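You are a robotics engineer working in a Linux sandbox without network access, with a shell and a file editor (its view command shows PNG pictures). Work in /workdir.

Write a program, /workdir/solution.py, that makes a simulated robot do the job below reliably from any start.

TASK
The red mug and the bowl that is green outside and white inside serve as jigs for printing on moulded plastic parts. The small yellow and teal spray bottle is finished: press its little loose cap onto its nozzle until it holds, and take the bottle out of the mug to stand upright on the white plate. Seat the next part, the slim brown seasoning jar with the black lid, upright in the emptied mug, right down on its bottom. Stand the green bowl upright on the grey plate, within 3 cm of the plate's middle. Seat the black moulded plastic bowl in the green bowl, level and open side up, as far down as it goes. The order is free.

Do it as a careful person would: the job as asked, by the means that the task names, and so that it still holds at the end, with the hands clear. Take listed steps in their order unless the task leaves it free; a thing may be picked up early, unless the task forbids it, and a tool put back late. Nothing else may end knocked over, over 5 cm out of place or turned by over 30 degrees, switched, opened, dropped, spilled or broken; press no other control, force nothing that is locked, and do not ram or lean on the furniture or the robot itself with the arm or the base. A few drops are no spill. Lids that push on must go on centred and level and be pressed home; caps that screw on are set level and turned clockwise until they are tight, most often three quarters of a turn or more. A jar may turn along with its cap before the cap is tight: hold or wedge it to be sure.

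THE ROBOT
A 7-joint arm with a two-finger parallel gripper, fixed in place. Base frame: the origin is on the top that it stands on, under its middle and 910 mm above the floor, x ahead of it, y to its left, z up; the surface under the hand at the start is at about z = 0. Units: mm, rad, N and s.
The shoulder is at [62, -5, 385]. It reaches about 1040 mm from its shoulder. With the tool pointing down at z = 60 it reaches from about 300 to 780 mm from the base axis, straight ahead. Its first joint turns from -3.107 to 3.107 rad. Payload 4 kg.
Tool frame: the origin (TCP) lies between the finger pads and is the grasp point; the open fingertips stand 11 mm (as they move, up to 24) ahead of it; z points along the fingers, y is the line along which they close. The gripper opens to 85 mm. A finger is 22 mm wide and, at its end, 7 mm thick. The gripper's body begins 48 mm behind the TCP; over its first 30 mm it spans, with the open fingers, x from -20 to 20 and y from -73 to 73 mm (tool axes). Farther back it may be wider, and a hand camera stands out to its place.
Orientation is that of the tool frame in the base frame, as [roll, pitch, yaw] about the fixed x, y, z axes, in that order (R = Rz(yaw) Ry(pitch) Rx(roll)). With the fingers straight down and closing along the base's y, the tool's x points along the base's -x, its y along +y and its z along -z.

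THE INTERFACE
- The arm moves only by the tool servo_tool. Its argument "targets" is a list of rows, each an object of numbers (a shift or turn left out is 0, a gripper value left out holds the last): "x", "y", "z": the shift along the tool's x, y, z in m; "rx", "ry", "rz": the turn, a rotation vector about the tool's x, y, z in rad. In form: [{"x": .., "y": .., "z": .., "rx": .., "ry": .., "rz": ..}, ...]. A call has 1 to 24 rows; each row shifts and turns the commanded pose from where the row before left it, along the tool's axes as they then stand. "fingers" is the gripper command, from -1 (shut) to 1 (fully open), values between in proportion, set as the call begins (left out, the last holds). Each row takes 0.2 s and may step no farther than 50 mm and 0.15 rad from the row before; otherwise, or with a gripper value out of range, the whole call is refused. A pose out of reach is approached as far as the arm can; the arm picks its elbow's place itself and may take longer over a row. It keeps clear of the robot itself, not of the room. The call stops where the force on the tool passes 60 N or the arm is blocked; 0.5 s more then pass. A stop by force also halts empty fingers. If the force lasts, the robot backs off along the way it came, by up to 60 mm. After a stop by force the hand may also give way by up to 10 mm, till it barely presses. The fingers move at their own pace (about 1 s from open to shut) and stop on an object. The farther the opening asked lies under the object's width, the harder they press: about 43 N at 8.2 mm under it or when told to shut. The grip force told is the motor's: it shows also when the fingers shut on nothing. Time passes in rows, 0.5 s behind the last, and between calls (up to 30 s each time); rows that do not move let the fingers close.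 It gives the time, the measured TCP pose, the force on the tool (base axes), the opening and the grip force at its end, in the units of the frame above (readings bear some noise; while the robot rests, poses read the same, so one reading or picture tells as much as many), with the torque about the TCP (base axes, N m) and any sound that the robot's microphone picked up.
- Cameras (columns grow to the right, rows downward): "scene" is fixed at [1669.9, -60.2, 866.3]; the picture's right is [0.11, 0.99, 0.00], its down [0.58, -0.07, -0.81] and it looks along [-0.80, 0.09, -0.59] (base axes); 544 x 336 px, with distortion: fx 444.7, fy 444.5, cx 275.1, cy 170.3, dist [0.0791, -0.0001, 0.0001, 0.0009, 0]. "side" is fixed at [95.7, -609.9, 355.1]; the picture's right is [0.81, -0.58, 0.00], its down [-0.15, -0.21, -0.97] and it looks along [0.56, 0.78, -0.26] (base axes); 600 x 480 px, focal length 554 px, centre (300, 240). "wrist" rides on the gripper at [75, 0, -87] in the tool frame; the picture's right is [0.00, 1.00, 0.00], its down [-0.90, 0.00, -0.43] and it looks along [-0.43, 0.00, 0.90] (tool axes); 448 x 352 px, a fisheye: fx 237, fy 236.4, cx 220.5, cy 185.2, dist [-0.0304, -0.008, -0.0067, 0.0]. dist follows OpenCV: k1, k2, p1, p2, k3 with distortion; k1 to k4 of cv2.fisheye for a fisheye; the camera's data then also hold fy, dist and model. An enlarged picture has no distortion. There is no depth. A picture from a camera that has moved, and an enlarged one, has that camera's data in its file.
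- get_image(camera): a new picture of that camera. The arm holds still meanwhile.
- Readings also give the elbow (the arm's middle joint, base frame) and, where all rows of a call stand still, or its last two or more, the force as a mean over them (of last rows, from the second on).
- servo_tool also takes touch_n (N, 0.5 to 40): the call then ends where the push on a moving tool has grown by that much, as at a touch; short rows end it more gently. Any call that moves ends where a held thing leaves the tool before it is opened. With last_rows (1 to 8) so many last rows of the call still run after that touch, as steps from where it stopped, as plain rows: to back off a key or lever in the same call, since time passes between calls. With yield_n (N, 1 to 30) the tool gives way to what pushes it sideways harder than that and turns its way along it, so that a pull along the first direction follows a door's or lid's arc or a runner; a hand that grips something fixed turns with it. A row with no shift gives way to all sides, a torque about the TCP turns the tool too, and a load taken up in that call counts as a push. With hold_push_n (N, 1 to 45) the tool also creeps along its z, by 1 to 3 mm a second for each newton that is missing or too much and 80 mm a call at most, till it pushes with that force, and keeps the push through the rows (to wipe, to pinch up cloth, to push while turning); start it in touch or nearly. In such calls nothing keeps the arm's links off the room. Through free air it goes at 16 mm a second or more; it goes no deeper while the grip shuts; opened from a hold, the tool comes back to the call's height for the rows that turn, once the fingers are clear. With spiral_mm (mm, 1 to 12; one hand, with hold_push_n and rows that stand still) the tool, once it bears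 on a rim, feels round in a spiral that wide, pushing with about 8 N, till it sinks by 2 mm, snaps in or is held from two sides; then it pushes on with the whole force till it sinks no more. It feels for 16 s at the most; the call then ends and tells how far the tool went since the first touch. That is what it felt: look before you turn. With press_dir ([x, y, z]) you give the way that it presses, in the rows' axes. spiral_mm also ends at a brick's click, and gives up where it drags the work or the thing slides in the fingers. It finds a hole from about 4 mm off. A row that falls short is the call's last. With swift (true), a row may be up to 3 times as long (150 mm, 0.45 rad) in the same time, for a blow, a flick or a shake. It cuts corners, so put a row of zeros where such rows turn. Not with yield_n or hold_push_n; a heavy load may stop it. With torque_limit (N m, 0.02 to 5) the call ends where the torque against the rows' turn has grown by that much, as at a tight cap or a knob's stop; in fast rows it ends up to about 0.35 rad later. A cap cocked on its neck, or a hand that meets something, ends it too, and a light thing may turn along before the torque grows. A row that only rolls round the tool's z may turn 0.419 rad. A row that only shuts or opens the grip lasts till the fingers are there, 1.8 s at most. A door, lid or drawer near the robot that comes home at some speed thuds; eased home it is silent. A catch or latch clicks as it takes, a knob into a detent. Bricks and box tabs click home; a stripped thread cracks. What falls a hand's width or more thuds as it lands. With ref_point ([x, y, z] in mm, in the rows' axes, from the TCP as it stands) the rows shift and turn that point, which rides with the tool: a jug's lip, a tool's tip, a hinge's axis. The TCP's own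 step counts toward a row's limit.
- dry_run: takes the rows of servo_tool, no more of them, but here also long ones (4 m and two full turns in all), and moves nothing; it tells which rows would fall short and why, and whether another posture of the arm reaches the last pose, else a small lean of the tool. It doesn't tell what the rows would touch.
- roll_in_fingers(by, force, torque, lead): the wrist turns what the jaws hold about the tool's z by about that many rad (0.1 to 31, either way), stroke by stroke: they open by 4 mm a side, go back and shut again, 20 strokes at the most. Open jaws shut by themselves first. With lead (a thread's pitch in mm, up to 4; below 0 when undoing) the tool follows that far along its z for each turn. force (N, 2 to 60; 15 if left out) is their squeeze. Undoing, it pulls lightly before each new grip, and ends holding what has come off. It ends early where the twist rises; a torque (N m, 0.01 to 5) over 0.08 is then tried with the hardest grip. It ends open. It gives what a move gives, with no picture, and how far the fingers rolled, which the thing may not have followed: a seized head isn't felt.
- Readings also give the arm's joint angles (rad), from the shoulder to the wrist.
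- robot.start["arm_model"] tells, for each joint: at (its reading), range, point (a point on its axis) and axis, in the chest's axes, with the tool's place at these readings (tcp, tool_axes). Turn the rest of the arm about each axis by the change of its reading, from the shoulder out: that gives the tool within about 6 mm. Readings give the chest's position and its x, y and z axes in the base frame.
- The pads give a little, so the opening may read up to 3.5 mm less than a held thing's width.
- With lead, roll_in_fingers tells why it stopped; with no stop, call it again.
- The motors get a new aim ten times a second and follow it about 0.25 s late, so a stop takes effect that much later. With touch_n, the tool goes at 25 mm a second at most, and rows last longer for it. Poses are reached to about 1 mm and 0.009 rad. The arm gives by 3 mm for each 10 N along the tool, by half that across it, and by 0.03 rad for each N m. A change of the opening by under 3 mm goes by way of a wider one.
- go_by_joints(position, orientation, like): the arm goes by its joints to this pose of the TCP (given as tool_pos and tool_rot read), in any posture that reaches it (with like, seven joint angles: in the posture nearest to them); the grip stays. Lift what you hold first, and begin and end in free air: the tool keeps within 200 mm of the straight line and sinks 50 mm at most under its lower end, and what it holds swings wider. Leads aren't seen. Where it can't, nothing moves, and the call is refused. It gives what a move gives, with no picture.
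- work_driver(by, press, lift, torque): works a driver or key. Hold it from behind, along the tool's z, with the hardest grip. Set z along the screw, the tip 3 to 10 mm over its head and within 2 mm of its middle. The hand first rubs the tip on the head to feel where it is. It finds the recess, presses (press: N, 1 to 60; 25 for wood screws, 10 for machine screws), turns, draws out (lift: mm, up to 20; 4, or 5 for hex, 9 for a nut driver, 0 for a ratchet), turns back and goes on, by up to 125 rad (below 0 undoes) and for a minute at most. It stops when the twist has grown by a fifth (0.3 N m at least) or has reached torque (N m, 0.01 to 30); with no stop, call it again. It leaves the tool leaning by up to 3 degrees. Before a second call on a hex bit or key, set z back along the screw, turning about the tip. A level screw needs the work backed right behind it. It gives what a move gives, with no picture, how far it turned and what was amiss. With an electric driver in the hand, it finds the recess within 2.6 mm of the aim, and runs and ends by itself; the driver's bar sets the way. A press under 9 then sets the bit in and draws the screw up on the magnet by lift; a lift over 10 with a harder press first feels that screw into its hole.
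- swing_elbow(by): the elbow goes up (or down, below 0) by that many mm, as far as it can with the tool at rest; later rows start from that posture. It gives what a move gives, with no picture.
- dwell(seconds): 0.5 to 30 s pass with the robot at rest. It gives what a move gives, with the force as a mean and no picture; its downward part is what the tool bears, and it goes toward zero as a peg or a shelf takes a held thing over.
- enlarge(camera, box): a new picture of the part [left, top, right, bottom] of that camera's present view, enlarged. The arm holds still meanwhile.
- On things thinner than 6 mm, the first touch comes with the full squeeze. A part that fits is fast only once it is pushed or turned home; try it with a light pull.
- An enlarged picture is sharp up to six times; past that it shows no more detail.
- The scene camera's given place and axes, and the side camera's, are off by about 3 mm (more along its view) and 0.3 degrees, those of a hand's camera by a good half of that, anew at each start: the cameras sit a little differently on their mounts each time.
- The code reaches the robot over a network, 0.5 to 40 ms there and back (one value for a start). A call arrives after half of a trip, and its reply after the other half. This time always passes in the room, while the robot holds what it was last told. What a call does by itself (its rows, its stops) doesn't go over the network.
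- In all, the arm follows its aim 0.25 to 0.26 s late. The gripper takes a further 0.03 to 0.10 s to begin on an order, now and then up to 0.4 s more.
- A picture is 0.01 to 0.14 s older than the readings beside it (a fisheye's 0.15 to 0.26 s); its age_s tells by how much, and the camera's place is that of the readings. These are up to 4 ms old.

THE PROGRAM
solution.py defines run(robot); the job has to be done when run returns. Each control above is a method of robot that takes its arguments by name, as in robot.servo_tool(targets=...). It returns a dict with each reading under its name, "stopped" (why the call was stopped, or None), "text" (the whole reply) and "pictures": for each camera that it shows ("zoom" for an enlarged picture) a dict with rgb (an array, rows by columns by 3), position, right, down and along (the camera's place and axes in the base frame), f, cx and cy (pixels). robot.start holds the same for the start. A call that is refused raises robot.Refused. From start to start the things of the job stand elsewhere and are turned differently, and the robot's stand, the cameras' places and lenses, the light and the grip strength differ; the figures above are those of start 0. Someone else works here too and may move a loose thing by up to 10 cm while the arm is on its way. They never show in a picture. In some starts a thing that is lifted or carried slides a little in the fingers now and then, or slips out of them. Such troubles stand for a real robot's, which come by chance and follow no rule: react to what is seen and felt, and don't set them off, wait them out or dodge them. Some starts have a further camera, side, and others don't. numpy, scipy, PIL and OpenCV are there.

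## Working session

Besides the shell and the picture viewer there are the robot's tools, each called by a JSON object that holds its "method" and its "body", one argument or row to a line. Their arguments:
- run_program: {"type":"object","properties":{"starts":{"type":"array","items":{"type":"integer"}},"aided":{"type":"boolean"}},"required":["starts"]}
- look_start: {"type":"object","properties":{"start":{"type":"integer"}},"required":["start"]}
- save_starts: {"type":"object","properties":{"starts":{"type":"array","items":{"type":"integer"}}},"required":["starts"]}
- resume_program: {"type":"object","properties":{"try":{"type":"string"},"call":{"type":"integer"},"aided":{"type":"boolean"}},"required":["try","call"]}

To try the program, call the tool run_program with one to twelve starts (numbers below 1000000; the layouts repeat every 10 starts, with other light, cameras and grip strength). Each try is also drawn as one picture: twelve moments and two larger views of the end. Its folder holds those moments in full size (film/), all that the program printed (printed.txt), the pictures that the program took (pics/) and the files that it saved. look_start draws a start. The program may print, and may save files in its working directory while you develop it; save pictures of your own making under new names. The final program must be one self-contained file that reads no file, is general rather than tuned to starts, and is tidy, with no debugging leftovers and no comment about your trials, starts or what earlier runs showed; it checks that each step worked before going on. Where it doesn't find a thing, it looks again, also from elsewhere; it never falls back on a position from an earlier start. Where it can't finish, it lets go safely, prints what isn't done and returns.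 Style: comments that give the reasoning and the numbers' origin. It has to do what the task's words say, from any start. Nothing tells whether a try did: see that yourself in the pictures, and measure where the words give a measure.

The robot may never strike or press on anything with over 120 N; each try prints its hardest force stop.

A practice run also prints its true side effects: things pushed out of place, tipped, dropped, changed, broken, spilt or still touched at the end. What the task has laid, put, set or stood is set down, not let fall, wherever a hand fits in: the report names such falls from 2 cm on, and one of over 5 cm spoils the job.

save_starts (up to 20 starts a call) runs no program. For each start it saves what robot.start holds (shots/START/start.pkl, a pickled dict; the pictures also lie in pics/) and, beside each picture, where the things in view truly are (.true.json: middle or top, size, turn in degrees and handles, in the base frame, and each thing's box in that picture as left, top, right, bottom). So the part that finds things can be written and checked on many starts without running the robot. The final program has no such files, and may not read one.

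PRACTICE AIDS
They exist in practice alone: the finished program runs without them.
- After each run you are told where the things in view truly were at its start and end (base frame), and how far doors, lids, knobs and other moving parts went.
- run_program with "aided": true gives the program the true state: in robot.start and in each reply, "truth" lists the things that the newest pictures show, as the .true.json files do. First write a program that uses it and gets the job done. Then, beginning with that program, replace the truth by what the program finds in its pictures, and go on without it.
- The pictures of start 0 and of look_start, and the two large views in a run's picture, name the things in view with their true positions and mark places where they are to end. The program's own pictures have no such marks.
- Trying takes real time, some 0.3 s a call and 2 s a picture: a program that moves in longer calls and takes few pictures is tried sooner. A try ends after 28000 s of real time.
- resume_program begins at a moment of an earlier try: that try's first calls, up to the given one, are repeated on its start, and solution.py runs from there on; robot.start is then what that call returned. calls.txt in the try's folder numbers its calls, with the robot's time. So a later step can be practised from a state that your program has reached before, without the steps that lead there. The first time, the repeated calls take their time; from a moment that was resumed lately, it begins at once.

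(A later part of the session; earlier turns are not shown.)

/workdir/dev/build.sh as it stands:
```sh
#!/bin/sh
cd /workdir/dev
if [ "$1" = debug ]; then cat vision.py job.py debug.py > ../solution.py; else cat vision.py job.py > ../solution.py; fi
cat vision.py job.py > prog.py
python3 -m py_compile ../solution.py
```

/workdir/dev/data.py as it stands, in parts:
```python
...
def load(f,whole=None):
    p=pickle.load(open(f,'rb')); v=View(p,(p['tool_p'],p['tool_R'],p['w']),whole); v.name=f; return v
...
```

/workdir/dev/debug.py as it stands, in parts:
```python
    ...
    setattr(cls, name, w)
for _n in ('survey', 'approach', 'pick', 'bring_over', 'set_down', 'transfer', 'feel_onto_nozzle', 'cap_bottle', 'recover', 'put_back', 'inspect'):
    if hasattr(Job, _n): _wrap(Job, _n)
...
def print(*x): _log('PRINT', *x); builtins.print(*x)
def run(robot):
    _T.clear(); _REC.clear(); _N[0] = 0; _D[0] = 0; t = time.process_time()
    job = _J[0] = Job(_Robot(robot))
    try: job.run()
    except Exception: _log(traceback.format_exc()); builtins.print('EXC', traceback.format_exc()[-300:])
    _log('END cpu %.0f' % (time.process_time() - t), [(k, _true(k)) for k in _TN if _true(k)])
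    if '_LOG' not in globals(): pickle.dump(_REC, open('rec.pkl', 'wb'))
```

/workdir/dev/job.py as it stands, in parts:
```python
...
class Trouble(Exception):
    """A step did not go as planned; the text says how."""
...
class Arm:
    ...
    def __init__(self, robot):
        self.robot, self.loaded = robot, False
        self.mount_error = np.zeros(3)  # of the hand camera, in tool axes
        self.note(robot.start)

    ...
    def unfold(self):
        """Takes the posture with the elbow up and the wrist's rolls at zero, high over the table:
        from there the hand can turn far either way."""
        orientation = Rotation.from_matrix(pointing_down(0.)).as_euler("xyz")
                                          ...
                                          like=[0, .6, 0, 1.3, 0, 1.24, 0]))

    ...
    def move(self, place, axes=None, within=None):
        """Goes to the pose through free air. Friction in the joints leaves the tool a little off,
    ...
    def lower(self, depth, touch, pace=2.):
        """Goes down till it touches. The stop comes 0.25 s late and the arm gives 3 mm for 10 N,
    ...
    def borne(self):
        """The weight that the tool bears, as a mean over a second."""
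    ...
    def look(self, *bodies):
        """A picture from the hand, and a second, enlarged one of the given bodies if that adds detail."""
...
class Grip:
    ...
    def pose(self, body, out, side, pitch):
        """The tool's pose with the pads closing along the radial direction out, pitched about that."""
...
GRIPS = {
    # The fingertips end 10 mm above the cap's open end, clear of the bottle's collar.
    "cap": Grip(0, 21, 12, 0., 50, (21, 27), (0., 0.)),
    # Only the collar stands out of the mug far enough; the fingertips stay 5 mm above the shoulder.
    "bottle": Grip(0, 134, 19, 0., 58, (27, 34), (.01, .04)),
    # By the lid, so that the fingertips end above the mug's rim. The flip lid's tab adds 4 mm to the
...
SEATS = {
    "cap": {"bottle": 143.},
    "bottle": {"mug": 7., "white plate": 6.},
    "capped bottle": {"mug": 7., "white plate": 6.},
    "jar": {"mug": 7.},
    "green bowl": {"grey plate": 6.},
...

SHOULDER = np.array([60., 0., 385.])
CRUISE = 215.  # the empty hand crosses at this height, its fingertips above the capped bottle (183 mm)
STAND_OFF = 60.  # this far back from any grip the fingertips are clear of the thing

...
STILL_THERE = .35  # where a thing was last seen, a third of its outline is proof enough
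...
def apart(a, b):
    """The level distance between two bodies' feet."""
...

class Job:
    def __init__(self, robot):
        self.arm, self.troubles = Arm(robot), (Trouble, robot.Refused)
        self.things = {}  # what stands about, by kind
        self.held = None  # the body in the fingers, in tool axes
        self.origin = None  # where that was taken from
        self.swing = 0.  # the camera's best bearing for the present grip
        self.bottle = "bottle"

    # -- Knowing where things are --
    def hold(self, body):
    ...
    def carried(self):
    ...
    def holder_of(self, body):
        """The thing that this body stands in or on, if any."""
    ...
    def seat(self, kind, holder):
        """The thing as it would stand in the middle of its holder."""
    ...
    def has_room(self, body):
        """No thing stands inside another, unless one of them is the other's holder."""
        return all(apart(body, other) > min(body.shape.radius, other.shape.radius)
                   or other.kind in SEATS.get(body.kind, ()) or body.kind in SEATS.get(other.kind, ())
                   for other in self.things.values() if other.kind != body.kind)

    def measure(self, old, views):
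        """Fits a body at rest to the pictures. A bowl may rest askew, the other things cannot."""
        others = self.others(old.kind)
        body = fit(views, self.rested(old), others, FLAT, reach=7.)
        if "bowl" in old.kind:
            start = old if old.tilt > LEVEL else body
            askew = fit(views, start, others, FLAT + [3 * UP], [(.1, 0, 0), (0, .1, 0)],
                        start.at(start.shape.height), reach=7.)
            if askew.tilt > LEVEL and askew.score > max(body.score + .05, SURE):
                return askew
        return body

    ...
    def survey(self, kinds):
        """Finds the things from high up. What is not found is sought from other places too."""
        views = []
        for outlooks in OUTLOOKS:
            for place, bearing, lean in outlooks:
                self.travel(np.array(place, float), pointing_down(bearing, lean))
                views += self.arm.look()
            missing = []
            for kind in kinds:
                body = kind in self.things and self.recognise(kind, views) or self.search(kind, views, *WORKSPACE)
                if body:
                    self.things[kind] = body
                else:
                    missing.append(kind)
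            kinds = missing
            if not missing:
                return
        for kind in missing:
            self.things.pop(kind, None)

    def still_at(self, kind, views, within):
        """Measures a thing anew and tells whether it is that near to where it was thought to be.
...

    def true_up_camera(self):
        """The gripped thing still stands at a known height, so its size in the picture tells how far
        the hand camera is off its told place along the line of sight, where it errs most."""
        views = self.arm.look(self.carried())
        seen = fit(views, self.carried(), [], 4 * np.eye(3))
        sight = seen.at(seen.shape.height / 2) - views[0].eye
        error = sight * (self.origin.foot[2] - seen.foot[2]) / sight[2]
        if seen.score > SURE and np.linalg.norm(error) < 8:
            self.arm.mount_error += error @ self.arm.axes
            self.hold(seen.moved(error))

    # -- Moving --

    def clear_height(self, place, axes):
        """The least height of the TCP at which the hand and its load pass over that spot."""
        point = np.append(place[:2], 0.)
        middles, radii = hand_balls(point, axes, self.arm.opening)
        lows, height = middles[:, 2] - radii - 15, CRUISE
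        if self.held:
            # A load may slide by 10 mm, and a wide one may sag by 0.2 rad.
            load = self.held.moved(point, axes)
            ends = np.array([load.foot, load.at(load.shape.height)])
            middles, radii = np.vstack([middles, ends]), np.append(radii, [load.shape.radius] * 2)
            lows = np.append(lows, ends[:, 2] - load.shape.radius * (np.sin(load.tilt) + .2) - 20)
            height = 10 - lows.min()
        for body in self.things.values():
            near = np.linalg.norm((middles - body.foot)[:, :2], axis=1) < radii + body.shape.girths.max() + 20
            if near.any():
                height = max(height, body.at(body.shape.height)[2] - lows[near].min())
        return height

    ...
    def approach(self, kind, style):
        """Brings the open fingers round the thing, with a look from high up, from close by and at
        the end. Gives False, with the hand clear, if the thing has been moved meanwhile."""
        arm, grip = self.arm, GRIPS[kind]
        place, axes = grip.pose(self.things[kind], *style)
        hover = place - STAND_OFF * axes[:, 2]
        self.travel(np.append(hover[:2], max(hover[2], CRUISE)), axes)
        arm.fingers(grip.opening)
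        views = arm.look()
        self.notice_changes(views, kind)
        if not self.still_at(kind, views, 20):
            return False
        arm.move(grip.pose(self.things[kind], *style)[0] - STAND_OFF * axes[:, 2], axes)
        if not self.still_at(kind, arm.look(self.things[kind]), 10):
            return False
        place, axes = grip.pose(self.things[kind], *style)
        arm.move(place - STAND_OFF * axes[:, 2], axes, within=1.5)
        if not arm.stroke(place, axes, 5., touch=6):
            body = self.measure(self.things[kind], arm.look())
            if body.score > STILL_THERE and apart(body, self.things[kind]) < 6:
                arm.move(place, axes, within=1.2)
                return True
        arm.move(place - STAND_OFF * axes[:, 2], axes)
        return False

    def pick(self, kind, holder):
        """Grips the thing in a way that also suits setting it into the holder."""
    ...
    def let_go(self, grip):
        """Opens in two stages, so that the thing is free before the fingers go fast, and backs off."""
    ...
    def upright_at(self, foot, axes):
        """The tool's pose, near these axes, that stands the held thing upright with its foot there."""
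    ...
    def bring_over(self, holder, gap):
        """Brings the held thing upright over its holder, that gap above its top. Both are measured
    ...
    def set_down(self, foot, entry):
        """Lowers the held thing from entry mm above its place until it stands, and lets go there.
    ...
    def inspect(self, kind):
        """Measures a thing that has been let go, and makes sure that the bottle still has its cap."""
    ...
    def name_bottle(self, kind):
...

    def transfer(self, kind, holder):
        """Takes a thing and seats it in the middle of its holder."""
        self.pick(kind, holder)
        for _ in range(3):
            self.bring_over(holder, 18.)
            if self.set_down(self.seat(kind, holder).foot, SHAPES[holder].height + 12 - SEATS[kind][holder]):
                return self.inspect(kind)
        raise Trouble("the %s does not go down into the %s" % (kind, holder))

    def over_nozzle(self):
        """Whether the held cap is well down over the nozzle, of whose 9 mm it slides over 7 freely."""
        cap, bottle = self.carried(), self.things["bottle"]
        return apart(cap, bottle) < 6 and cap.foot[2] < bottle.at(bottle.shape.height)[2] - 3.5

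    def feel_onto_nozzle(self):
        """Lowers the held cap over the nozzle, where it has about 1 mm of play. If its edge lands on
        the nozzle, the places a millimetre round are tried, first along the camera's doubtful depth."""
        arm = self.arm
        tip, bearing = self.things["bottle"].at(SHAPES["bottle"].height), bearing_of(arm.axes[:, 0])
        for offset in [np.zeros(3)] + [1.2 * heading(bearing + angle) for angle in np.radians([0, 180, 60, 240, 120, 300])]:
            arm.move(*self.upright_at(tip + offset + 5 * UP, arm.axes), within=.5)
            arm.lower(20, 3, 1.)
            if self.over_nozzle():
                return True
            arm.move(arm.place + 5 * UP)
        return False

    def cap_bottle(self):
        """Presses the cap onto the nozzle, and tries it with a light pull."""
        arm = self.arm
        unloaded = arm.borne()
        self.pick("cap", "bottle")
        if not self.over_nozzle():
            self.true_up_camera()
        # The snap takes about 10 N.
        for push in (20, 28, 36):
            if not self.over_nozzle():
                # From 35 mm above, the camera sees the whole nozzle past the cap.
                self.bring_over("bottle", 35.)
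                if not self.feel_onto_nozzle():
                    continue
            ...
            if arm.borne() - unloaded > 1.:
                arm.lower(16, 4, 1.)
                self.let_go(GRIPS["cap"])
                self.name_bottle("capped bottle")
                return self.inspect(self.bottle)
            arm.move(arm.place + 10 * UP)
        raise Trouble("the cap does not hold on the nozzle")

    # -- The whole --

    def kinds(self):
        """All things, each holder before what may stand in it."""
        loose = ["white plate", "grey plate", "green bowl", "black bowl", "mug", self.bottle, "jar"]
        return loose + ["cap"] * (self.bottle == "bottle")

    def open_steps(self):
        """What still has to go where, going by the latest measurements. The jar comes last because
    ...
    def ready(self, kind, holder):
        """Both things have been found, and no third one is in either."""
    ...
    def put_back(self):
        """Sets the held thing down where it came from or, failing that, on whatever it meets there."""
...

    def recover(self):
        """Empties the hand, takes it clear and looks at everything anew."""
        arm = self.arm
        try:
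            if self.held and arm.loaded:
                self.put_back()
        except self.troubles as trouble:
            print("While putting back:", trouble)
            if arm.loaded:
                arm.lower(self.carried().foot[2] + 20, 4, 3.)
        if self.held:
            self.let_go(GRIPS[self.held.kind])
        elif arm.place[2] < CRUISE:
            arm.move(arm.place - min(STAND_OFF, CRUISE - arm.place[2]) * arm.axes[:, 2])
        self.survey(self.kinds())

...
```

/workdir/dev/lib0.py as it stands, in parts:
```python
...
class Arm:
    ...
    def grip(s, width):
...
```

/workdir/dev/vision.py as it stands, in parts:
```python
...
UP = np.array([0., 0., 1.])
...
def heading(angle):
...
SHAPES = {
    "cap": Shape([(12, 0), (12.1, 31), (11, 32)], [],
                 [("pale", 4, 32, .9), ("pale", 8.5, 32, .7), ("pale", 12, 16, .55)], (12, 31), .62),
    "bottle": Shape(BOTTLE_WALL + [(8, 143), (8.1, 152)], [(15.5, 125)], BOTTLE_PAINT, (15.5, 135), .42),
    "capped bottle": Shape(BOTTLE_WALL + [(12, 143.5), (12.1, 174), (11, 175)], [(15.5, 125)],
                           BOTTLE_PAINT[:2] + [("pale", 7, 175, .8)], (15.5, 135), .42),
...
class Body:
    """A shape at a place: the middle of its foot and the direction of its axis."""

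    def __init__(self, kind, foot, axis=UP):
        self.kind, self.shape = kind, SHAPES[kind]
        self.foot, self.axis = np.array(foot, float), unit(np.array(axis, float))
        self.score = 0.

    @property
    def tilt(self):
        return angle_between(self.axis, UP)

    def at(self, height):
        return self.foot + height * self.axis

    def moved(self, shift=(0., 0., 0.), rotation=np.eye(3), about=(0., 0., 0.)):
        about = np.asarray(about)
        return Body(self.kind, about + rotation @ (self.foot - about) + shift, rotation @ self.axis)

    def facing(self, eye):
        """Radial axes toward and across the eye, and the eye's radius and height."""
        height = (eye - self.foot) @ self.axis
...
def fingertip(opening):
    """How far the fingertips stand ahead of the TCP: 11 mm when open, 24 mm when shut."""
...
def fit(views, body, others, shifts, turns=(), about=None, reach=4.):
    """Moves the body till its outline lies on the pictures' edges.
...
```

```bash
cd /workdir; python3 - <<'E'
p='dev/job.py'; s=open(p).read()
def rep(a,b):
    global s
    assert s.count(a)==1,(s.count(a),a); s=s.replace(a,b)

rep('''        return all(apart(body, other) > min(body.shape.radius, other.shape.radius)
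                   or other.kind in SEATS''','''        return all(apart(body, other) > min(body.shape.radius, other.shape.radius)
                   or body.foot[2] > other.top[2] or other.foot[2] > body.top[2]
                   or other.kind in SEATS''')

rep('''            kinds = missing
            if not missing:
                return
        for kind in missing:
''','''            # A holder that shows too little of itself is vouched for by what is found seated in it.
            holders = [self.holder_of(self.things[kind]) for kind in kinds if kind not in missing]
            kinds = [kind for kind in missing if not any(holder and holder.kind == kind for holder in holders)]
            if not kinds:
                return
        for kind in kinds:
''')

a=s.index('    def true_up_camera'); b=s.index('    # -- Moving --')
s=s[:a]+'''    def true_up_camera(self):
        """The gripped cap stands on the table, midway between the pads. How far the pictures put it
        from there tells how far the hand camera is off its told place, in depth and sideways."""
        arm = self.arm
        views, body = arm.look(self.carried()), self.carried()
        across, error = arm.axes[:, 1], np.zeros(3)
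        for _ in range(3):
            seen = fit(views, body, [], 4 * np.eye(3))
            step = along_sight(seen, views[0].eye, self.origin.foot[2] - seen.foot[2])
            step += ((arm.place - seen.foot - step) @ across) * across
            body, error = seen.moved(step), error + step
            for view in views:
                view.eye = view.eye + step
        # The camera is told to be off by about 2 mm; four times that is a false match.
        if seen.score > STILL_THERE and np.linalg.norm(error) < 8:
            arm.mount_error += error @ arm.axes
            self.hold(body)

'''+s[b:]

rep('''class Job:
''','''def along_sight(body, eye, rise):
    """The shift that raises the body by that much and leaves it at its place in the picture."""
    sight = (body.foot + body.top) / 2 - eye
    return sight * rise / sight[2]


class Job:
''')

rep('''        self.mount_error = np.zeros(3)  # of the hand camera, in tool axes
''','''        self.mount_error = np.zeros(3)  # of the hand camera, in tool axes
''')

rep('''        arm.move(grip.pose(self.things[kind], *style)[0] - STAND_OFF * axes[:, 2], axes)
        if not self.still_at(kind, arm.look(self.things[kind]), 10):
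            return False
        place, axes = grip.pose(self.things[kind], *style)
        arm.move(place - STAND_OFF * axes[:, 2], axes, within=1.5)
''','''        # The close look is taken with the fingertips 15 mm short of the thing's top.
        back = (SHAPES[kind].height - grip.height + fingertip(grip.opening) - grip.ahead + 15) * axes[:, 2]
        arm.move(grip.pose(self.things[kind], *style)[0] - back, axes)
        if not self.still_at(kind, arm.look(self.things[kind]), 10):
            return False
        place, axes = grip.pose(self.things[kind], *style)
        arm.move(place - back, axes, within=1.5)
''')

a=s.index('    def transfer('); b=s.index('    # -- The whole --')
s=s[:a]+'''    def transfer(self, kind, holder):
        """Takes a thing and seats it in the middle of its holder."""
        pending = self.open_steps()
        self.pick(kind, holder)
        for _ in range(3):
            self.bring_over(holder, 18.)
            if any(step[0] == holder and step not in pending for step in self.open_steps()):
                raise Trouble("the %s has been moved off its place" % holder)
            if self.set_down(self.seat(kind, holder).foot, SHAPES[holder].height + 12 - SEATS[kind][holder]):
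                return self.inspect(kind)
        raise Trouble("the %s does not go down into the %s" % (kind, holder))

    def over_nozzle(self):
        """Whether the held cap is well down over the nozzle, of whose 9 mm it slides over 7 freely."""
        cap, bottle = self.carried(), self.things["bottle"]
        return apart(cap, bottle) < 6 and cap.foot[2] < bottle.top[2] - 4

    def feel_onto_nozzle(self, spread):
        """Lowers the held cap over the nozzle. It has 0.6 mm of play there, no more than the arm's
        own scatter, and the bottle stands too loosely to be rubbed on. So where the cap's edge lands
        on the nozzle it is lifted and tried again, along a sunflower spiral of that spread."""
        arm, tip = self.arm, self.things["bottle"].top
        axes = self.upright_at(tip, arm.axes)[1]
        for k in range(10):
            arm.move(*self.upright_at(tip + spread * np.sqrt(k) * heading(2.4 * k) + 5 * UP, axes))
            arm.lower(20, 3, 1.)
            if self.over_nozzle():
                return True
            # The nozzle's top tells the cap's height in the fingers better than the picture did.
            cap = self.carried()
            if 1 < abs(tip[2] - cap.foot[2]) < 8:
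                self.hold(cap.moved(along_sight(cap, arm.place + arm.axes @ EYE, tip[2] - cap.foot[2])))
        return False

    def cap_bottle(self):
        """Presses the cap onto the nozzle, and tries it with a light pull."""
        arm = self.arm
        unloaded = arm.borne()
        self.pick("cap", "bottle")
        if not self.over_nozzle():
            self.true_up_camera()
        # The snap takes about 10 N.
        for spread, push in ((.25, 20), (.4, 20), (.3, 28), (.55, 28)):
            if not self.over_nozzle():
                # From 35 mm above, the camera sees the whole nozzle past the cap.
                self.bring_over("bottle", 35.)
                if not self.feel_onto_nozzle(spread):
                    continue
            clear = arm.place + 12 * UP
            arm.lower(20, push, 1.)
            # A cap that holds takes the bottle (2 N) up with it; one that does not comes clear.
            arm.move(clear, within=2.)
            if arm.borne() - unloaded > 1.:
                arm.lower(24, 4, 1.5)
                self.let_go(GRIPS["cap"])
                self.name_bottle("capped bottle")
                return self.inspect(self.bottle)
        raise Trouble("the cap does not hold on the nozzle")

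'''+s[b:]

rep('''SHOULDER = np.array([60., 0., 385.])
''','''SHOULDER = np.array([60., 0., 385.])
EYE = np.array([75., 0., -87.])  # the hand camera's place in the tool frame
''')

a=s.index('    def recover(self)'); b=s.index('def run(robot)')
s=s[:a]+'''    def empty_hand(self):
        """Sets down what is in the fingers, if anything, and takes the hand clear."""
        arm = self.arm
        try:
            # A cap on the nozzle stays there: it might take the bottle along.
            if self.held and arm.loaded and not (self.held.kind == "cap" and self.over_nozzle()):
                self.put_back()
        except self.troubles as trouble:
            print("While putting back:", trouble)
            if arm.loaded:
                arm.lower(self.carried().foot[2] + 20, 4, 3.)
        if self.held:
            self.let_go(GRIPS[self.held.kind])
        elif arm.place[2] < CRUISE:
            arm.move(arm.place - min(STAND_OFF, CRUISE - arm.place[2]) * arm.axes[:, 2])

    def take_stock(self):
        """Empties the hand and looks at everything anew. Tells whether that could be done."""
        for _ in range(3):
            try:
                self.empty_hand()
                self.survey(self.kinds())
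                return True
            except self.troubles as trouble:
                print("Trouble:", trouble)
        return False

    def work(self, tries):
        """Works off the open steps that are ready, till there is trouble or none is left."""
        while True:
            step = next((step for step in self.open_steps() if tries[step] < 5 and self.ready(*step)), None)
            if not step:
                return
            tries[step] += 1
            self.cap_bottle() if step[0] == "cap" else self.transfer(*step)

    def run(self):
        """Takes stock and works, giving each step five tries, till a survey shows nothing to do."""
        tries = Counter()
        try:
            self.arm.unfold()
        except self.troubles as trouble:
            print("Trouble:", trouble)
        while self.take_stock():
            before = sum(tries.values())
            try:
                self.work(tries)
            except self.troubles as trouble:
                print("Trouble:", trouble)
            if sum(tries.values()) == before:
                break
        for kind, holder in self.open_steps():
            print("Not done: the %s is not seated on the %s." % (kind, holder))


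'''+s[b:]
s=s.replace('body.at(body.shape.height)[2] - lows','body.top[2] - lows').replace('load.at(load.shape.height)','load.top').replace('start.at(start.shape.height)','start.top')
open(p,'w').write(s)

p='dev/vision.py'; s=open(p).read()
rep('''    def at(self, height):
''','''    @property
    def top(self):
        return self.at(self.shape.height)

    def at(self, height):
''')
open(p,'w').write(s)
p='dev/debug.py'; s=open(p).read()
s=s.replace("'recover', 'put_back'","'take_stock', 'put_back'")
open(p,'w').write(s)
E
grep -n "shape.height" dev/job.py; dev/build.sh debug && echo ok
```

```text
679:        entry = 30. + (holder.shape.height if holder else 0.)
ok
```

```bash
cd /workdir; python3 - <<'E'
p='dev/job.py'; s=open(p).read()
a='''        cap, bottle = self.carried(), self.things["bottle"]
        return apart(cap, bottle) < 6 and cap.foot[2] < bottle.top[2] - 4
'''
b='''        cap, bottle = self.carried(), self.things.get("bottle")
        return bool(bottle) and apart(cap, bottle) < 6 and cap.foot[2] < bottle.top[2] - 4
'''
assert a in s; open(p,'w').write(s.replace(a,b))
E
dev/build.sh debug && echo ok
```

```text
ok
```

{"method": "run_program", "body": {
  "starts": [70,71,72,73,74,75,76,77,78,79,82,84],
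  "aided": true
}}

```text
start 70: the program ran to its end; ended at 280 s after 210 calls; force stops 0; side effects: none; picture: runs/013_start70/film.png
truly, at the start (base frame, mm): throat spray bottle middle [680.0, -70.0, 83.0], turned 0.0 degrees; small serving plate middle [464.0, -74.0, 13.0], turned 4.0 degrees; seasoning jar middle [582.0, 88.0, 63.0], turned 87.0 degrees; mug middle [680.0, -88.0, 48.0], turned -90.0 degrees; cereal bowl middle [850.0, 150.0, 34.0], turned 0.0 degrees; side plate middle [840.0, -40.0, 10.0], turned 0.0 degrees; black plastic bowl middle [712.0, 257.0, 30.0], turned 0.0 degrees; clear salad tub middle [310.0, 267.0, 43.0], turned 95.0 degrees; spinach leaf middle [340.0, 263.0, 8.0], turned 90.0 degrees; bag of shredded cheese middle [494.0, 388.0, 54.0]; spinach leaf middle [288.0, 348.0, 9.0], turned 160.0 degrees; spinach leaf middle [278.0, 196.0, 9.0], turned 21.0 degrees; seasoning jar flip lid middle [582.0, 88.0, 130.0], turned to -0.0 degrees (shut 0.0, open 150.0); short pepper oil bottle middle [319.0, 556.0, 126.0], turned 50.0 degrees; tall pepper oil bottle middle [304.0, 636.0, 173.0], turned 50.0 degrees; wide herb oil bottle middle [439.0, 609.0, 129.0], turned 50.0 degrees
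truly, at the end (base frame, mm): throat spray bottle middle [462.0, -72.0, 82.0], turned 0.0 degrees; small serving plate middle [464.0, -74.0, 13.0], turned 4.0 degrees; seasoning jar middle [680.0, -69.0, 70.0], turned 68.0 degrees; mug middle [680.0, -88.0, 48.0], turned -90.0 degrees; cereal bowl middle [842.0, -40.0, 40.0], turned -50.0 degrees; side plate middle [840.0, -40.0, 10.0], turned 0.0 degrees; black plastic bowl middle [841.0, -41.0, 64.0], turned -57.0 degrees; lid middle [462.0, -72.0, 166.0], turned -119.0 degrees; seasoning jar flip lid middle [680.0, -70.0, 137.0], turned to -0.0 degrees (shut 0.0, open 150.0); spinach leaf middle [278.0, 196.0, 9.0], turned 21.0 degrees; clear salad tub middle [310.0, 267.0, 43.0], turned 95.0 degrees; spinach leaf middle [340.0, 263.0, 8.0], turned 90.0 degrees
truly, parts that move: seasoning jar flip lid turns from 0 (shut) to 150 (open) degrees: -0 at the start, -0 to 0.1 on the way, -0 at the end; salt canister spout turns from 0 (shut) to 60 (open) degrees: -0 at the start, -0 to -0 on the way, -0 at the end; egg carton lid turns from 0 (shut) to 165 (open) degrees: 6.9 at the start, 6.9 to 6.9 on the way, 6.9 at the end

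start 71: the program ran to its end; ended at 250 s after 199 calls; force stops 0; side effects: none; picture: runs/013_start71/film.png
truly, at the start (base frame, mm): throat spray bottle middle [680.0, -20.0, 83.0], turned 0.0 degrees; small serving plate middle [499.0, -11.0, 13.0], turned -99.0 degrees; seasoning jar middle [528.0, 200.0, 63.0], turned -132.0 degrees; mug middle [680.0, -38.0, 48.0], turned -90.0 degrees; cereal bowl middle [850.0, 200.0, 34.0], turned 0.0 degrees; side plate middle [840.0, 10.0, 10.0], turned 0.0 degrees; black plastic bowl middle [712.0, 307.0, 30.0], turned 0.0 degrees; seasoning jar flip lid middle [528.0, 200.0, 130.0], turned to -0.0 degrees (shut 0.0, open 150.0); bag of shredded cheese middle [494.0, 438.0, 54.0]; clear salad tub middle [310.0, 317.0, 43.0], turned 95.0 degrees; lid middle [670.0, 100.0, 16.0], turned 0.0 degrees; spinach leaf middle [340.0, 313.0, 8.0], turned 90.0 degrees; spinach leaf middle [278.0, 246.0, 9.0], turned 21.0 degrees; crumpled clear bag middle [628.0, 437.0, 41.0]; spinach leaf middle [288.0, 398.0, 9.0], turned 160.0 degrees
truly, at the end (base frame, mm): throat spray bottle middle [500.0, -9.0, 82.0], turned 0.0 degrees; small serving plate middle [499.0, -11.0, 13.0], turned -98.0 degrees; seasoning jar middle [681.0, -22.0, 70.0], turned 118.0 degrees; mug middle [680.0, -38.0, 48.0], turned -90.0 degrees; cereal bowl middle [842.0, 9.0, 40.0], turned -51.0 degrees; side plate middle [840.0, 10.0, 10.0], turned 0.0 degrees; black plastic bowl middle [843.0, 9.0, 64.0], turned -52.0 degrees; lid middle [500.0, -9.0, 166.0], turned -80.0 degrees; seasoning jar flip lid middle [682.0, -22.0, 137.0], turned to -0.0 degrees (shut 0.0, open 150.0); spinach leaf middle [278.0, 246.0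, 9.0], turned 21.0 degrees; spinach leaf middle [340.0, 313.0, 8.0], turned 90.0 degrees; clear salad tub middle [310.0, 317.0, 43.0], turned 95.0 degrees
truly, parts that move: seasoning jar flip lid turns from 0 (shut) to 150 (open) degrees: -0 at the start, -0 to -0 on the way, -0 at the end; salt canister spout turns from 0 (shut) to 60 (open) degrees: -0 at the start, -0 to -0 on the way, -0 at the end; egg carton lid turns from 0 (shut) to 165 (open) degrees: 6.9 at the start, 6.9 to 6.9 on the way, 6.9 at the end

start 72: the program ran to its end; ended at 234 s after 182 calls; force stops 0; side effects: none; picture: runs/013_start72/film.png
truly, at the start (base frame, mm): throat spray bottle middle [730.0, -20.0, 83.0], turned 0.0 degrees; small serving plate middle [335.0, -17.0, 13.0], turned -172.0 degrees; seasoning jar middle [604.0, 231.0, 63.0], turned -104.0 degrees; mug middle [730.0, -38.0, 48.0], turned -90.0 degrees; cereal bowl middle [900.0, 200.0, 34.0], turned 0.0 degrees; side plate middle [890.0, 10.0, 10.0], turned 0.0 degrees; black plastic bowl middle [762.0, 307.0, 30.0], turned 0.0 degrees; seasoning jar flip lid middle [604.0, 231.0, 130.0], turned to -0.0 degrees (shut 0.0, open 150.0); lid middle [720.0, 100.0, 16.0], turned 0.0 degrees; spinach leaf middle [328.0, 246.0, 9.0], turned 21.0 degrees; clear salad tub middle [360.0, 317.0, 43.0], turned 95.0 degrees; spinach leaf middle [390.0, 313.0, 8.0], turned 90.0 degrees
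truly, at the end (base frame, mm): throat spray bottle middle [336.0, -18.0, 82.0], turned 0.0 degrees; small serving plate middle [335.0, -17.0, 13.0], turned -171.0 degrees; seasoning jar middle [736.0, -16.0, 70.0], turned -128.0 degrees; mug middle [731.0, -36.0, 48.0], turned -93.0 degrees; cereal bowl middle [890.0, 11.0, 40.0], turned -40.0 degrees; side plate middle [890.0, 10.0, 10.0], turned 0.0 degrees; black plastic bowl middle [890.0, 11.0, 64.0], turned -45.0 degrees; lid middle [336.0, -18.0, 166.0], turned -79.0 degrees; seasoning jar flip lid middle [736.0, -16.0, 137.0], turned to -0.0 degrees (shut 0.0, open 150.0); spinach leaf middle [328.0, 246.0, 9.0], turned 21.0 degrees; clear salad tub middle [360.0, 317.0, 43.0], turned 95.0 degrees; spinach leaf middle [390.0, 313.0, 8.0], turned 90.0 degrees
truly, parts that move: seasoning jar flip lid turns from 0 (shut) to 150 (open) degrees: -0 at the start, -0 to -0 on the way, -0 at the end; salt canister spout turns from 0 (shut) to 60 (open) degrees: -0 at the start, -0 to -0 on the way, -0 at the end; egg carton lid turns from 0 (shut) to 165 (open) degrees: 6.9 at the start, 6.9 to 6.9 on the way, 6.9 at the end

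start 73: the program ran to its end; ended at 261 s after 200 calls; force stops 0; side effects: none; picture: runs/013_start73/film.png
truly, at the start (base frame, mm): throat spray bottle middle [680.0, -70.0, 83.0], turned 0.0 degrees; small serving plate middle [475.0, -20.0, 13.0], turned -91.0 degrees; seasoning jar middle [542.0, 189.0, 63.0], turned -143.0 degrees; mug middle [680.0, -88.0, 48.0], turned -90.0 degrees; cereal bowl middle [850.0, 150.0, 34.0], turned 0.0 degrees; side plate middle [849.0, -79.0, 10.0], turned 90.0 degrees; black plastic bowl middle [712.0, 257.0, 30.0], turned 0.0 degrees; seasoning jar flip lid middle [542.0, 189.0, 130.0], turned to -0.0 degrees (shut 0.0, open 150.0); lid middle [670.0, 50.0, 16.0], turned 0.0 degrees; spinach leaf middle [340.0, 263.0, 8.0], turned 90.0 degrees; clear salad tub middle [310.0, 267.0, 43.0], turned 95.0 degrees; spinach leaf middle [278.0, 196.0, 9.0], turned 21.0 degrees; bag of shredded cheese middle [494.0, 388.0, 54.0]
truly, at the end (base frame, mm): throat spray bottle middle [474.0, -21.0, 82.0], turned 10.0 degrees; small serving plate middle [475.0, -20.0, 13.0], turned -91.0 degrees; seasoning jar middle [681.0, -72.0, 70.0], turned 97.0 degrees; mug middle [680.0, -88.0, 48.0], turned -90.0 degrees; cereal bowl middle [848.0, -82.0, 40.0], turned -60.0 degrees; side plate middle [849.0, -79.0, 10.0], turned 90.0 degrees; black plastic bowl middle [848.0, -82.0, 64.0], turned -10.0 degrees; lid middle [474.0, -21.0, 166.0], turned -79.0 degrees; seasoning jar flip lid middle [682.0, -72.0, 137.0], turned to 0.0 degrees (shut 0.0, open 150.0); spinach leaf middle [340.0, 263.0, 8.0], turned 90.0 degrees; clear salad tub middle [310.0, 267.0, 43.0], turned 95.0 degrees; bag of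 shredded cheese middle [494.0, 388.0, 54.0]; spinach leaf middle [278.0, 196.0, 9.0], turned 21.0 degrees; crumpled clear bag middle [628.0, 387.0, 41.0]
truly, parts that move: seasoning jar flip lid turns from 0 (shut) to 150 (open) degrees: -0 at the start, -0 to -0 on the way, 0 at the end; salt canister spout turns from 0 (shut) to 60 (open) degrees: -0 at the start, -0 to -0 on the way, -0 at the end; egg carton lid turns from 0 (shut) to 165 (open) degrees: 6.9 at the start, 6.9 to 6.9 on the way, 6.9 at the end

start 74: the program ran to its end; ended at 339 s after 265 calls; force stops 0; side effects: none; picture: runs/013_start74/film.png
truly, at the start (base frame, mm): throat spray bottle middle [630.0, -20.0, 83.0], turned 0.0 degrees; small serving plate middle [452.0, -18.0, 13.0], turned -180.0 degrees; seasoning jar middle [500.0, 175.0, 63.0], turned -167.0 degrees; mug middle [630.0, -38.0, 48.0], turned -90.0 degrees; cereal bowl middle [800.0, 200.0, 34.0], turned 0.0 degrees; side plate middle [790.0, 10.0, 10.0], turned 0.0 degrees; black plastic bowl middle [662.0, 307.0, 30.0], turned 0.0 degrees; seasoning jar flip lid middle [500.0, 175.0, 130.0], turned to -0.0 degrees (shut 0.0, open 150.0); lid middle [620.0, 100.0, 16.0], turned 0.0 degrees; bag of shredded cheese middle [444.0, 438.0, 54.0]; crumpled clear bag middle [578.0, 437.0, 41.0]; salt canister spout middle [830.0, 329.0, 137.0], turned to -0.0 degrees (shut 0.0, open 60.0); spinach leaf middle [290.0, 313.0, 8.0], turned 90.0 degrees; clear salad tub middle [260.0, 317.0, 43.0], turned 95.0 degrees; spinach leaf middle [228.0, 246.0, 9.0], turned 21.0 degrees
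truly, at the end (base frame, mm): throat spray bottle middle [452.0, -20.0, 82.0], turned 5.0 degrees; small serving plate middle [452.0, -18.0, 13.0], turned -180.0 degrees; seasoning jar middle [632.0, -22.0, 70.0], turned 79.0 degrees; mug middle [630.0, -38.0, 48.0], turned -90.0 degrees; cereal bowl middle [794.0, 11.0, 40.0], turned -52.0 degrees; side plate middle [790.0, 10.0, 10.0], turned 0.0 degrees; black plastic bowl middle [795.0, 10.0, 64.0], turned -34.0 degrees; lid middle [452.0, -20.0, 166.0], turned -74.0 degrees; seasoning jar flip lid middle [632.0, -22.0, 137.0], turned to 0.0 degrees (shut 0.0, open 150.0); salt canister spout middle [830.0, 329.0, 137.0], turned to -0.0 degrees (shut 0.0, open 60.0)
truly, parts that move: seasoning jar flip lid turns from 0 (shut) to 150 (open) degrees: -0 at the start, -0 to -0 on the way, 0 at the end; salt canister spout turns from 0 (shut) to 60 (open) degrees: -0 at the start, -0 to -0 on the way, -0 at the end; egg carton lid turns from 0 (shut) to 165 (open) degrees: 6.9 at the start, 6.9 to 6.9 on the way, 6.9 at the end
Trouble: the thing left the fingers
Trouble: the thing left the fingers

start 75: the program ran to its end; ended at 327 s after 249 calls; force stops 0; side effects: none; picture: runs/013_start75/film.png
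truly, at the start (base frame, mm): throat spray bottle middle [680.0, -20.0, 83.0], turned 0.0 degrees; small serving plate middle [409.0, 10.0, 13.0], turned 73.0 degrees; seasoning jar middle [503.0, 263.0, 63.0], turned -59.0 degrees; mug middle [680.0, -38.0, 48.0], turned -90.0 degrees; cereal bowl middle [850.0, 200.0, 34.0], turned 0.0 degrees; side plate middle [840.0, 10.0, 10.0], turned 0.0 degrees; black plastic bowl middle [712.0, 307.0, 30.0], turned 0.0 degrees
truly, at the end (base frame, mm): throat spray bottle middle [409.0, 10.0, 82.0], turned -4.0 degrees; small serving plate middle [409.0, 10.0, 13.0], turned 73.0 degrees; seasoning jar middle [684.0, -19.0, 70.0], turned -82.0 degrees; mug middle [680.0, -38.0, 48.0], turned -90.0 degrees; cereal bowl middle [844.0, 11.0, 40.0], turned -52.0 degrees; side plate middle [840.0, 10.0, 10.0], turned 0.0 degrees; black plastic bowl middle [845.0, 12.0, 64.0], turned 5.0 degrees; lid middle [409.0, 10.0, 166.0], turned -83.0 degrees; seasoning jar flip lid middle [683.0, -19.0, 137.0], turned to 0.0 degrees (shut 0.0, open 150.0); spinach leaf middle [278.0, 246.0, 9.0], turned 21.0 degrees; spinach leaf middle [340.0, 313.0, 8.0], turned 90.0 degrees; clear salad tub middle [310.0, 317.0, 43.0], turned 95.0 degrees
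truly, parts that move: seasoning jar flip lid turns from 0 (shut) to 150 (open) degrees: -0 at the start, -0 to -0 on the way, 0 at the end; salt canister spout turns from 0 (shut) to 60 (open) degrees: -0 at the start, -0 to -0 on the way, -0 at the end; egg carton lid turns from 0 (shut) to 165 (open) degrees: 6.9 at the start, 6.9 to 6.9 on the way, 6.9 at the end
Trouble: the thing left the fingers
Trouble: the thing left the fingers

start 76: the program ran to its end; ended at 231 s after 187 calls; force stops 0; side effects: none; picture: runs/013_start76/film.png
truly, at the start (base frame, mm): throat spray bottle middle [730.0, -20.0, 83.0], turned 0.0 degrees; small serving plate middle [361.0, 8.0, 13.0], turned -170.0 degrees; seasoning jar middle [542.0, 266.0, 63.0], turned -110.0 degrees; mug middle [730.0, -38.0, 48.0], turned -90.0 degrees; cereal bowl middle [900.0, 200.0, 34.0], turned 0.0 degrees; side plate middle [890.0, 10.0, 10.0], turned 0.0 degrees; black plastic bowl middle [716.0, 263.0, 30.0], turned 89.0 degrees; clear salad tub middle [360.0, 317.0, 43.0], turned 95.0 degrees; spinach leaf middle [338.0, 398.0, 9.0], turned 160.0 degrees; seasoning jar flip lid middle [542.0, 266.0, 130.0], turned to -0.0 degrees (shut 0.0, open 150.0); spinach leaf middle [328.0, 246.0, 9.0], turned 21.0 degrees; spinach leaf middle [390.0, 313.0, 8.0], turned 90.0 degrees; short pepper oil bottle middle [369.0, 606.0, 126.0], turned 50.0 degrees; bag of shredded cheese middle [544.0, 438.0, 54.0]; tall pepper oil bottle middle [354.0, 686.0, 173.0], turned 50.0 degrees; wide herb oil bottle middle [489.0, 659.0, 129.0], turned 50.0 degrees
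truly, at the end (base frame, mm): throat spray bottle middle [361.0, 9.0, 82.0], turned 0.0 degrees; small serving plate middle [361.0, 8.0, 13.0], turned -170.0 degrees; seasoning jar middle [729.0, -21.0, 70.0], turned -140.0 degrees; mug middle [730.0, -38.0, 48.0], turned -90.0 degrees; cereal bowl middle [895.0, 8.0, 40.0], turned -48.0 degrees; side plate middle [890.0, 10.0, 10.0], turned 0.0 degrees; black plastic bowl middle [895.0, 8.0, 64.0], turned 87.0 degrees; lid middle [361.0, 9.0, 166.0], turned -79.0 degrees; seasoning jar flip lid middle [729.0, -21.0, 137.0], turned to -0.0 degrees (shut 0.0, open 150.0); spinach leaf middle [328.0, 246.0, 9.0], turned 21.0 degrees; clear salad tub middle [360.0, 317.0, 43.0], turned 95.0 degrees; spinach leaf middle [390.0, 313.0, 8.0], turned 90.0 degrees
truly, parts that move: seasoning jar flip lid turns from 0 (shut) to 150 (open) degrees: -0 at the start, -0 to -0 on the way, -0 at the end; salt canister spout turns from 0 (shut) to 60 (open) degrees: -0 at the start, -0 to -0 on the way, -0 at the end; egg carton lid turns from 0 (shut) to 165 (open) degrees: 6.9 at the start, 6.9 to 6.9 on the way, 6.9 at the end

start 77: the program ran to its end; ended at 248 s after 206 calls; force stops 0; side effects: none; picture: runs/013_start77/film.png
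truly, at the start (base frame, mm): throat spray bottle middle [680.0, -20.0, 83.0], turned 0.0 degrees; small serving plate middle [442.0, 39.0, 13.0], turned 92.0 degrees; seasoning jar middle [536.0, 235.0, 63.0], turned -150.0 degrees; mug middle [680.0, -38.0, 48.0], turned -90.0 degrees; cereal bowl middle [850.0, 200.0, 34.0], turned 0.0 degrees; side plate middle [840.0, 10.0, 10.0], turned 0.0 degrees; black plastic bowl middle [712.0, 307.0, 30.0], turned 0.0 degrees; clear salad tub middle [310.0, 317.0, 43.0], turned 95.0 degrees; seasoning jar flip lid middle [536.0, 235.0, 130.0], turned to -0.0 degrees (shut 0.0, open 150.0); short pepper oil bottle middle [319.0, 606.0, 126.0], turned 50.0 degrees; spinach leaf middle [288.0, 398.0, 9.0], turned 160.0 degrees; spinach leaf middle [340.0, 313.0, 8.0], turned 90.0 degrees; spinach leaf middle [278.0, 246.0, 9.0], turned 21.0 degrees; bag of shredded cheese middle [494.0, 438.0, 54.0]; tall pepper oil bottle middle [304.0, 686.0, 173.0], turned 50.0 degrees
truly, at the end (base frame, mm): throat spray bottle middle [442.0, 38.0, 82.0], turned 10.0 degrees; small serving plate middle [442.0, 39.0, 13.0], turned 92.0 degrees; seasoning jar middle [679.0, -20.0, 70.0], turned -90.0 degrees; mug middle [680.0, -38.0, 48.0], turned -90.0 degrees; cereal bowl middle [846.0, 8.0, 40.0], turned -50.0 degrees; side plate middle [840.0, 10.0, 10.0], turned 0.0 degrees; black plastic bowl middle [846.0, 8.0, 64.0], turned -47.0 degrees; lid middle [442.0, 38.0, 166.0], turned -70.0 degrees; seasoning jar flip lid middle [679.0, -20.0, 137.0], turned to -0.0 degrees (shut 0.0, open 150.0); spinach leaf middle [278.0, 246.0, 9.0], turned 21.0 degrees; spinach leaf middle [340.0, 313.0, 8.0], turned 90.0 degrees; clear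 salad tub middle [310.0, 317.0, 43.0], turned 95.0 degrees
truly, parts that move: seasoning jar flip lid turns from 0 (shut) to 150 (open) degrees: -0 at the start, -0 to -0 on the way, -0 at the end; salt canister spout turns from 0 (shut) to 60 (open) degrees: -0 at the start, -0 to -0 on the way, -0 at the end; egg carton lid turns from 0 (shut) to 165 (open) degrees: 6.9 at the start, 6.9 to 6.9 on the way, 6.9 at the end

start 78: the program ran to its end; ended at 229 s after 185 calls; force stops 0; side effects: none; picture: runs/013_start78/film.png
truly, at the start (base frame, mm): throat spray bottle middle [680.0, -20.0, 83.0], turned 0.0 degrees; small serving plate middle [510.0, 10.0, 13.0], turned 0.0 degrees; seasoning jar middle [531.0, 176.0, 63.0], turned 128.0 degrees; mug middle [680.0, -38.0, 48.0], turned -90.0 degrees; cereal bowl middle [850.0, 200.0, 34.0], turned 0.0 degrees; side plate middle [840.0, 10.0, 10.0], turned 0.0 degrees; black plastic bowl middle [712.0, 307.0, 30.0], turned 0.0 degrees; seasoning jar flip lid middle [531.0, 176.0, 130.0], turned to -0.0 degrees (shut 0.0, open 150.0); bag of shredded cheese middle [494.0, 438.0, 54.0]; clear salad tub middle [310.0, 317.0, 43.0], turned 95.0 degrees; spinach leaf middle [340.0, 313.0, 8.0], turned 90.0 degrees; crumpled clear bag middle [628.0, 437.0, 41.0]; spinach leaf middle [278.0, 246.0, 9.0], turned 21.0 degrees; lid middle [670.0, 100.0, 16.0], turned 0.0 degrees
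truly, at the end (base frame, mm): throat spray bottle middle [512.0, 10.0, 82.0], turned 0.0 degrees; small serving plate middle [510.0, 10.0, 13.0], turned 0.0 degrees; seasoning jar middle [681.0, -20.0, 70.0], turned 109.0 degrees; mug middle [680.0, -38.0, 48.0], turned -90.0 degrees; cereal bowl middle [842.0, 13.0, 40.0], turned -50.0 degrees; side plate middle [840.0, 10.0, 10.0], turned 0.0 degrees; black plastic bowl middle [843.0, 12.0, 64.0], turned -58.0 degrees; lid middle [512.0, 10.0, 166.0], turned -79.0 degrees; seasoning jar flip lid middle [681.0, -20.0, 137.0], turned to 0.0 degrees (shut 0.0, open 150.0); spinach leaf middle [278.0, 246.0, 9.0], turned 21.0 degrees; spinach leaf middle [340.0, 313.0, 8.0], turned 90.0 degrees; clear salad tub middle [310.0, 317.0, 43.0], turned 95.0 degrees
truly, parts that move: seasoning jar flip lid turns from 0 (shut) to 150 (open) degrees: -0 at the start, -0 to 0.1 on the way, 0 at the end; salt canister spout turns from 0 (shut) to 60 (open) degrees: -0 at the start, -0 to -0 on the way, -0 at the end; egg carton lid turns from 0 (shut) to 165 (open) degrees: 6.9 at the start, 6.9 to 6.9 on the way, 6.9 at the end

start 79: the program ran to its end; ended at 236 s after 185 calls; force stops 0; side effects: none; picture: runs/013_start79/film.png
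truly, at the start (base frame, mm): throat spray bottle middle [730.0, -20.0, 83.0], turned 0.0 degrees; small serving plate middle [494.0, 1.0, 13.0], turned -177.0 degrees; seasoning jar middle [544.0, 177.0, 63.0], turned 126.0 degrees; mug middle [730.0, -38.0, 48.0], turned -90.0 degrees; cereal bowl middle [900.0, 200.0, 34.0], turned 0.0 degrees; side plate middle [890.0, 10.0, 10.0], turned 0.0 degrees; black plastic bowl middle [719.0, 253.0, 30.0], turned 4.0 degrees
truly, at the end (base frame, mm): throat spray bottle middle [494.0, 2.0, 82.0], turned -2.0 degrees; small serving plate middle [494.0, 1.0, 13.0], turned -176.0 degrees; seasoning jar middle [734.0, -17.0, 70.0], turned 106.0 degrees; mug middle [730.0, -38.0, 48.0], turned -90.0 degrees; cereal bowl middle [893.0, 12.0, 40.0], turned -50.0 degrees; side plate middle [890.0, 10.0, 10.0], turned 0.0 degrees; black plastic bowl middle [893.0, 12.0, 64.0], turned -22.0 degrees; lid middle [494.0, 2.0, 166.0], turned -81.0 degrees; seasoning jar flip lid middle [734.0, -17.0, 137.0], turned to 0.0 degrees (shut 0.0, open 150.0); spinach leaf middle [328.0, 246.0, 9.0], turned 21.0 degrees; clear salad tub middle [360.0, 317.0, 43.0], turned 95.0 degrees; spinach leaf middle [390.0, 313.0, 8.0], turned 90.0 degrees
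truly, parts that move: seasoning jar flip lid turns from 0 (shut) to 150 (open) degrees: -0 at the start, -0 to 0.2 on the way, 0 at the end; salt canister spout turns from 0 (shut) to 60 (open) degrees: -0 at the start, -0 to -0 on the way, -0 at the end

start 82: the program ran to its end; ended at 245 s after 191 calls; force stops 0; side effects: none; picture: runs/013_start82/film.png
truly, at the start (base frame, mm): throat spray bottle middle [730.0, -20.0, 83.0], turned 0.0 degrees; small serving plate middle [335.0, -17.0, 13.0], turned -172.0 degrees; seasoning jar middle [604.0, 231.0, 63.0], turned -104.0 degrees; mug middle [730.0, -38.0, 48.0], turned -90.0 degrees; cereal bowl middle [900.0, 200.0, 34.0], turned 0.0 degrees; side plate middle [890.0, 10.0, 10.0], turned 0.0 degrees; black plastic bowl middle [762.0, 307.0, 30.0], turned 0.0 degrees; seasoning jar flip lid middle [604.0, 231.0, 130.0], turned to -0.0 degrees (shut 0.0, open 150.0); lid middle [720.0, 100.0, 16.0], turned 0.0 degrees
truly, at the end (base frame, mm): throat spray bottle middle [337.0, -18.0, 82.0], turned 6.0 degrees; small serving plate middle [335.0, -17.0, 13.0], turned -172.0 degrees; seasoning jar middle [732.0, -21.0, 70.0], turned -124.0 degrees; mug middle [730.0, -38.0, 48.0], turned -90.0 degrees; cereal bowl middle [892.0, 13.0, 40.0], turned 39.0 degrees; side plate middle [890.0, 10.0, 10.0], turned 0.0 degrees; black plastic bowl middle [892.0, 13.0, 64.0], turned -28.0 degrees; lid middle [337.0, -18.0, 166.0], turned -72.0 degrees; seasoning jar flip lid middle [731.0, -21.0, 137.0], turned to 0.0 degrees (shut 0.0, open 150.0); spinach leaf middle [328.0, 246.0, 9.0], turned 21.0 degrees; clear salad tub middle [360.0, 317.0, 43.0], turned 95.0 degrees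; spinach leaf middle [390.0, 313.0, 8.0], turned 90.0 degrees
truly, parts that move: seasoning jar flip lid turns from 0 (shut) to 150 (open) degrees: -0 at the start, -0 to -0 on the way, 0 at the end; salt canister spout turns from 0 (shut) to 60 (open) degrees: -0 at the start, -0 to -0 on the way, -0 at the end; egg carton lid turns from 0 (shut) to 165 (open) degrees: 6.9 at the start, 6.9 to 6.9 on the way, 6.9 at the end

start 84: the program ran to its end; ended at 253 s after 207 calls; force stops 0; side effects: none; picture: runs/013_start84/film.png
truly, at the start (base frame, mm): throat spray bottle middle [630.0, -20.0, 83.0], turned 0.0 degrees; small serving plate middle [452.0, -18.0, 13.0], turned -180.0 degrees; seasoning jar middle [500.0, 175.0, 63.0], turned -167.0 degrees; mug middle [630.0, -38.0, 48.0], turned -90.0 degrees; cereal bowl middle [800.0, 200.0, 34.0], turned 0.0 degrees; side plate middle [790.0, 10.0, 10.0], turned 0.0 degrees; black plastic bowl middle [662.0, 307.0, 30.0], turned 0.0 degrees; seasoning jar flip lid middle [500.0, 175.0, 130.0], turned to -0.0 degrees (shut 0.0, open 150.0); bag of shredded cheese middle [444.0, 438.0, 54.0]; crumpled clear bag middle [578.0, 437.0, 41.0]; clear salad tub middle [260.0, 317.0, 43.0], turned 95.0 degrees; spinach leaf middle [290.0, 313.0, 8.0], turned 90.0 degrees; lid middle [620.0, 100.0, 16.0], turned 0.0 degrees
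truly, at the end (base frame, mm): throat spray bottle middle [451.0, -18.0, 82.0], turned 0.0 degrees; small serving plate middle [452.0, -18.0, 13.0], turned -180.0 degrees; seasoning jar middle [630.0, -23.0, 70.0], turned 84.0 degrees; mug middle [630.0, -38.0, 48.0], turned -90.0 degrees; cereal bowl middle [794.0, 11.0, 40.0], turned -51.0 degrees; side plate middle [790.0, 10.0, 10.0], turned 0.0 degrees; black plastic bowl middle [795.0, 10.0, 64.0], turned -54.0 degrees; lid middle [451.0, -18.0, 166.0], turned -79.0 degrees; seasoning jar flip lid middle [631.0, -23.0, 137.0], turned to 0.0 degrees (shut 0.0, open 150.0); salt canister spout middle [830.0, 329.0, 137.0], turned to -0.0 degrees (shut 0.0, open 60.0)
truly, parts that move: seasoning jar flip lid turns from 0 (shut) to 150 (open) degrees: -0 at the start, -0 to -0 on the way, 0 at the end; salt canister spout turns from 0 (shut) to 60 (open) degrees: -0 at the start, -0 to -0 on the way, -0 at the end; egg carton lid turns from 0 (shut) to 165 (open) degrees: 6.9 at the start, 6.9 to 6.9 on the way, 6.9 at the end
```

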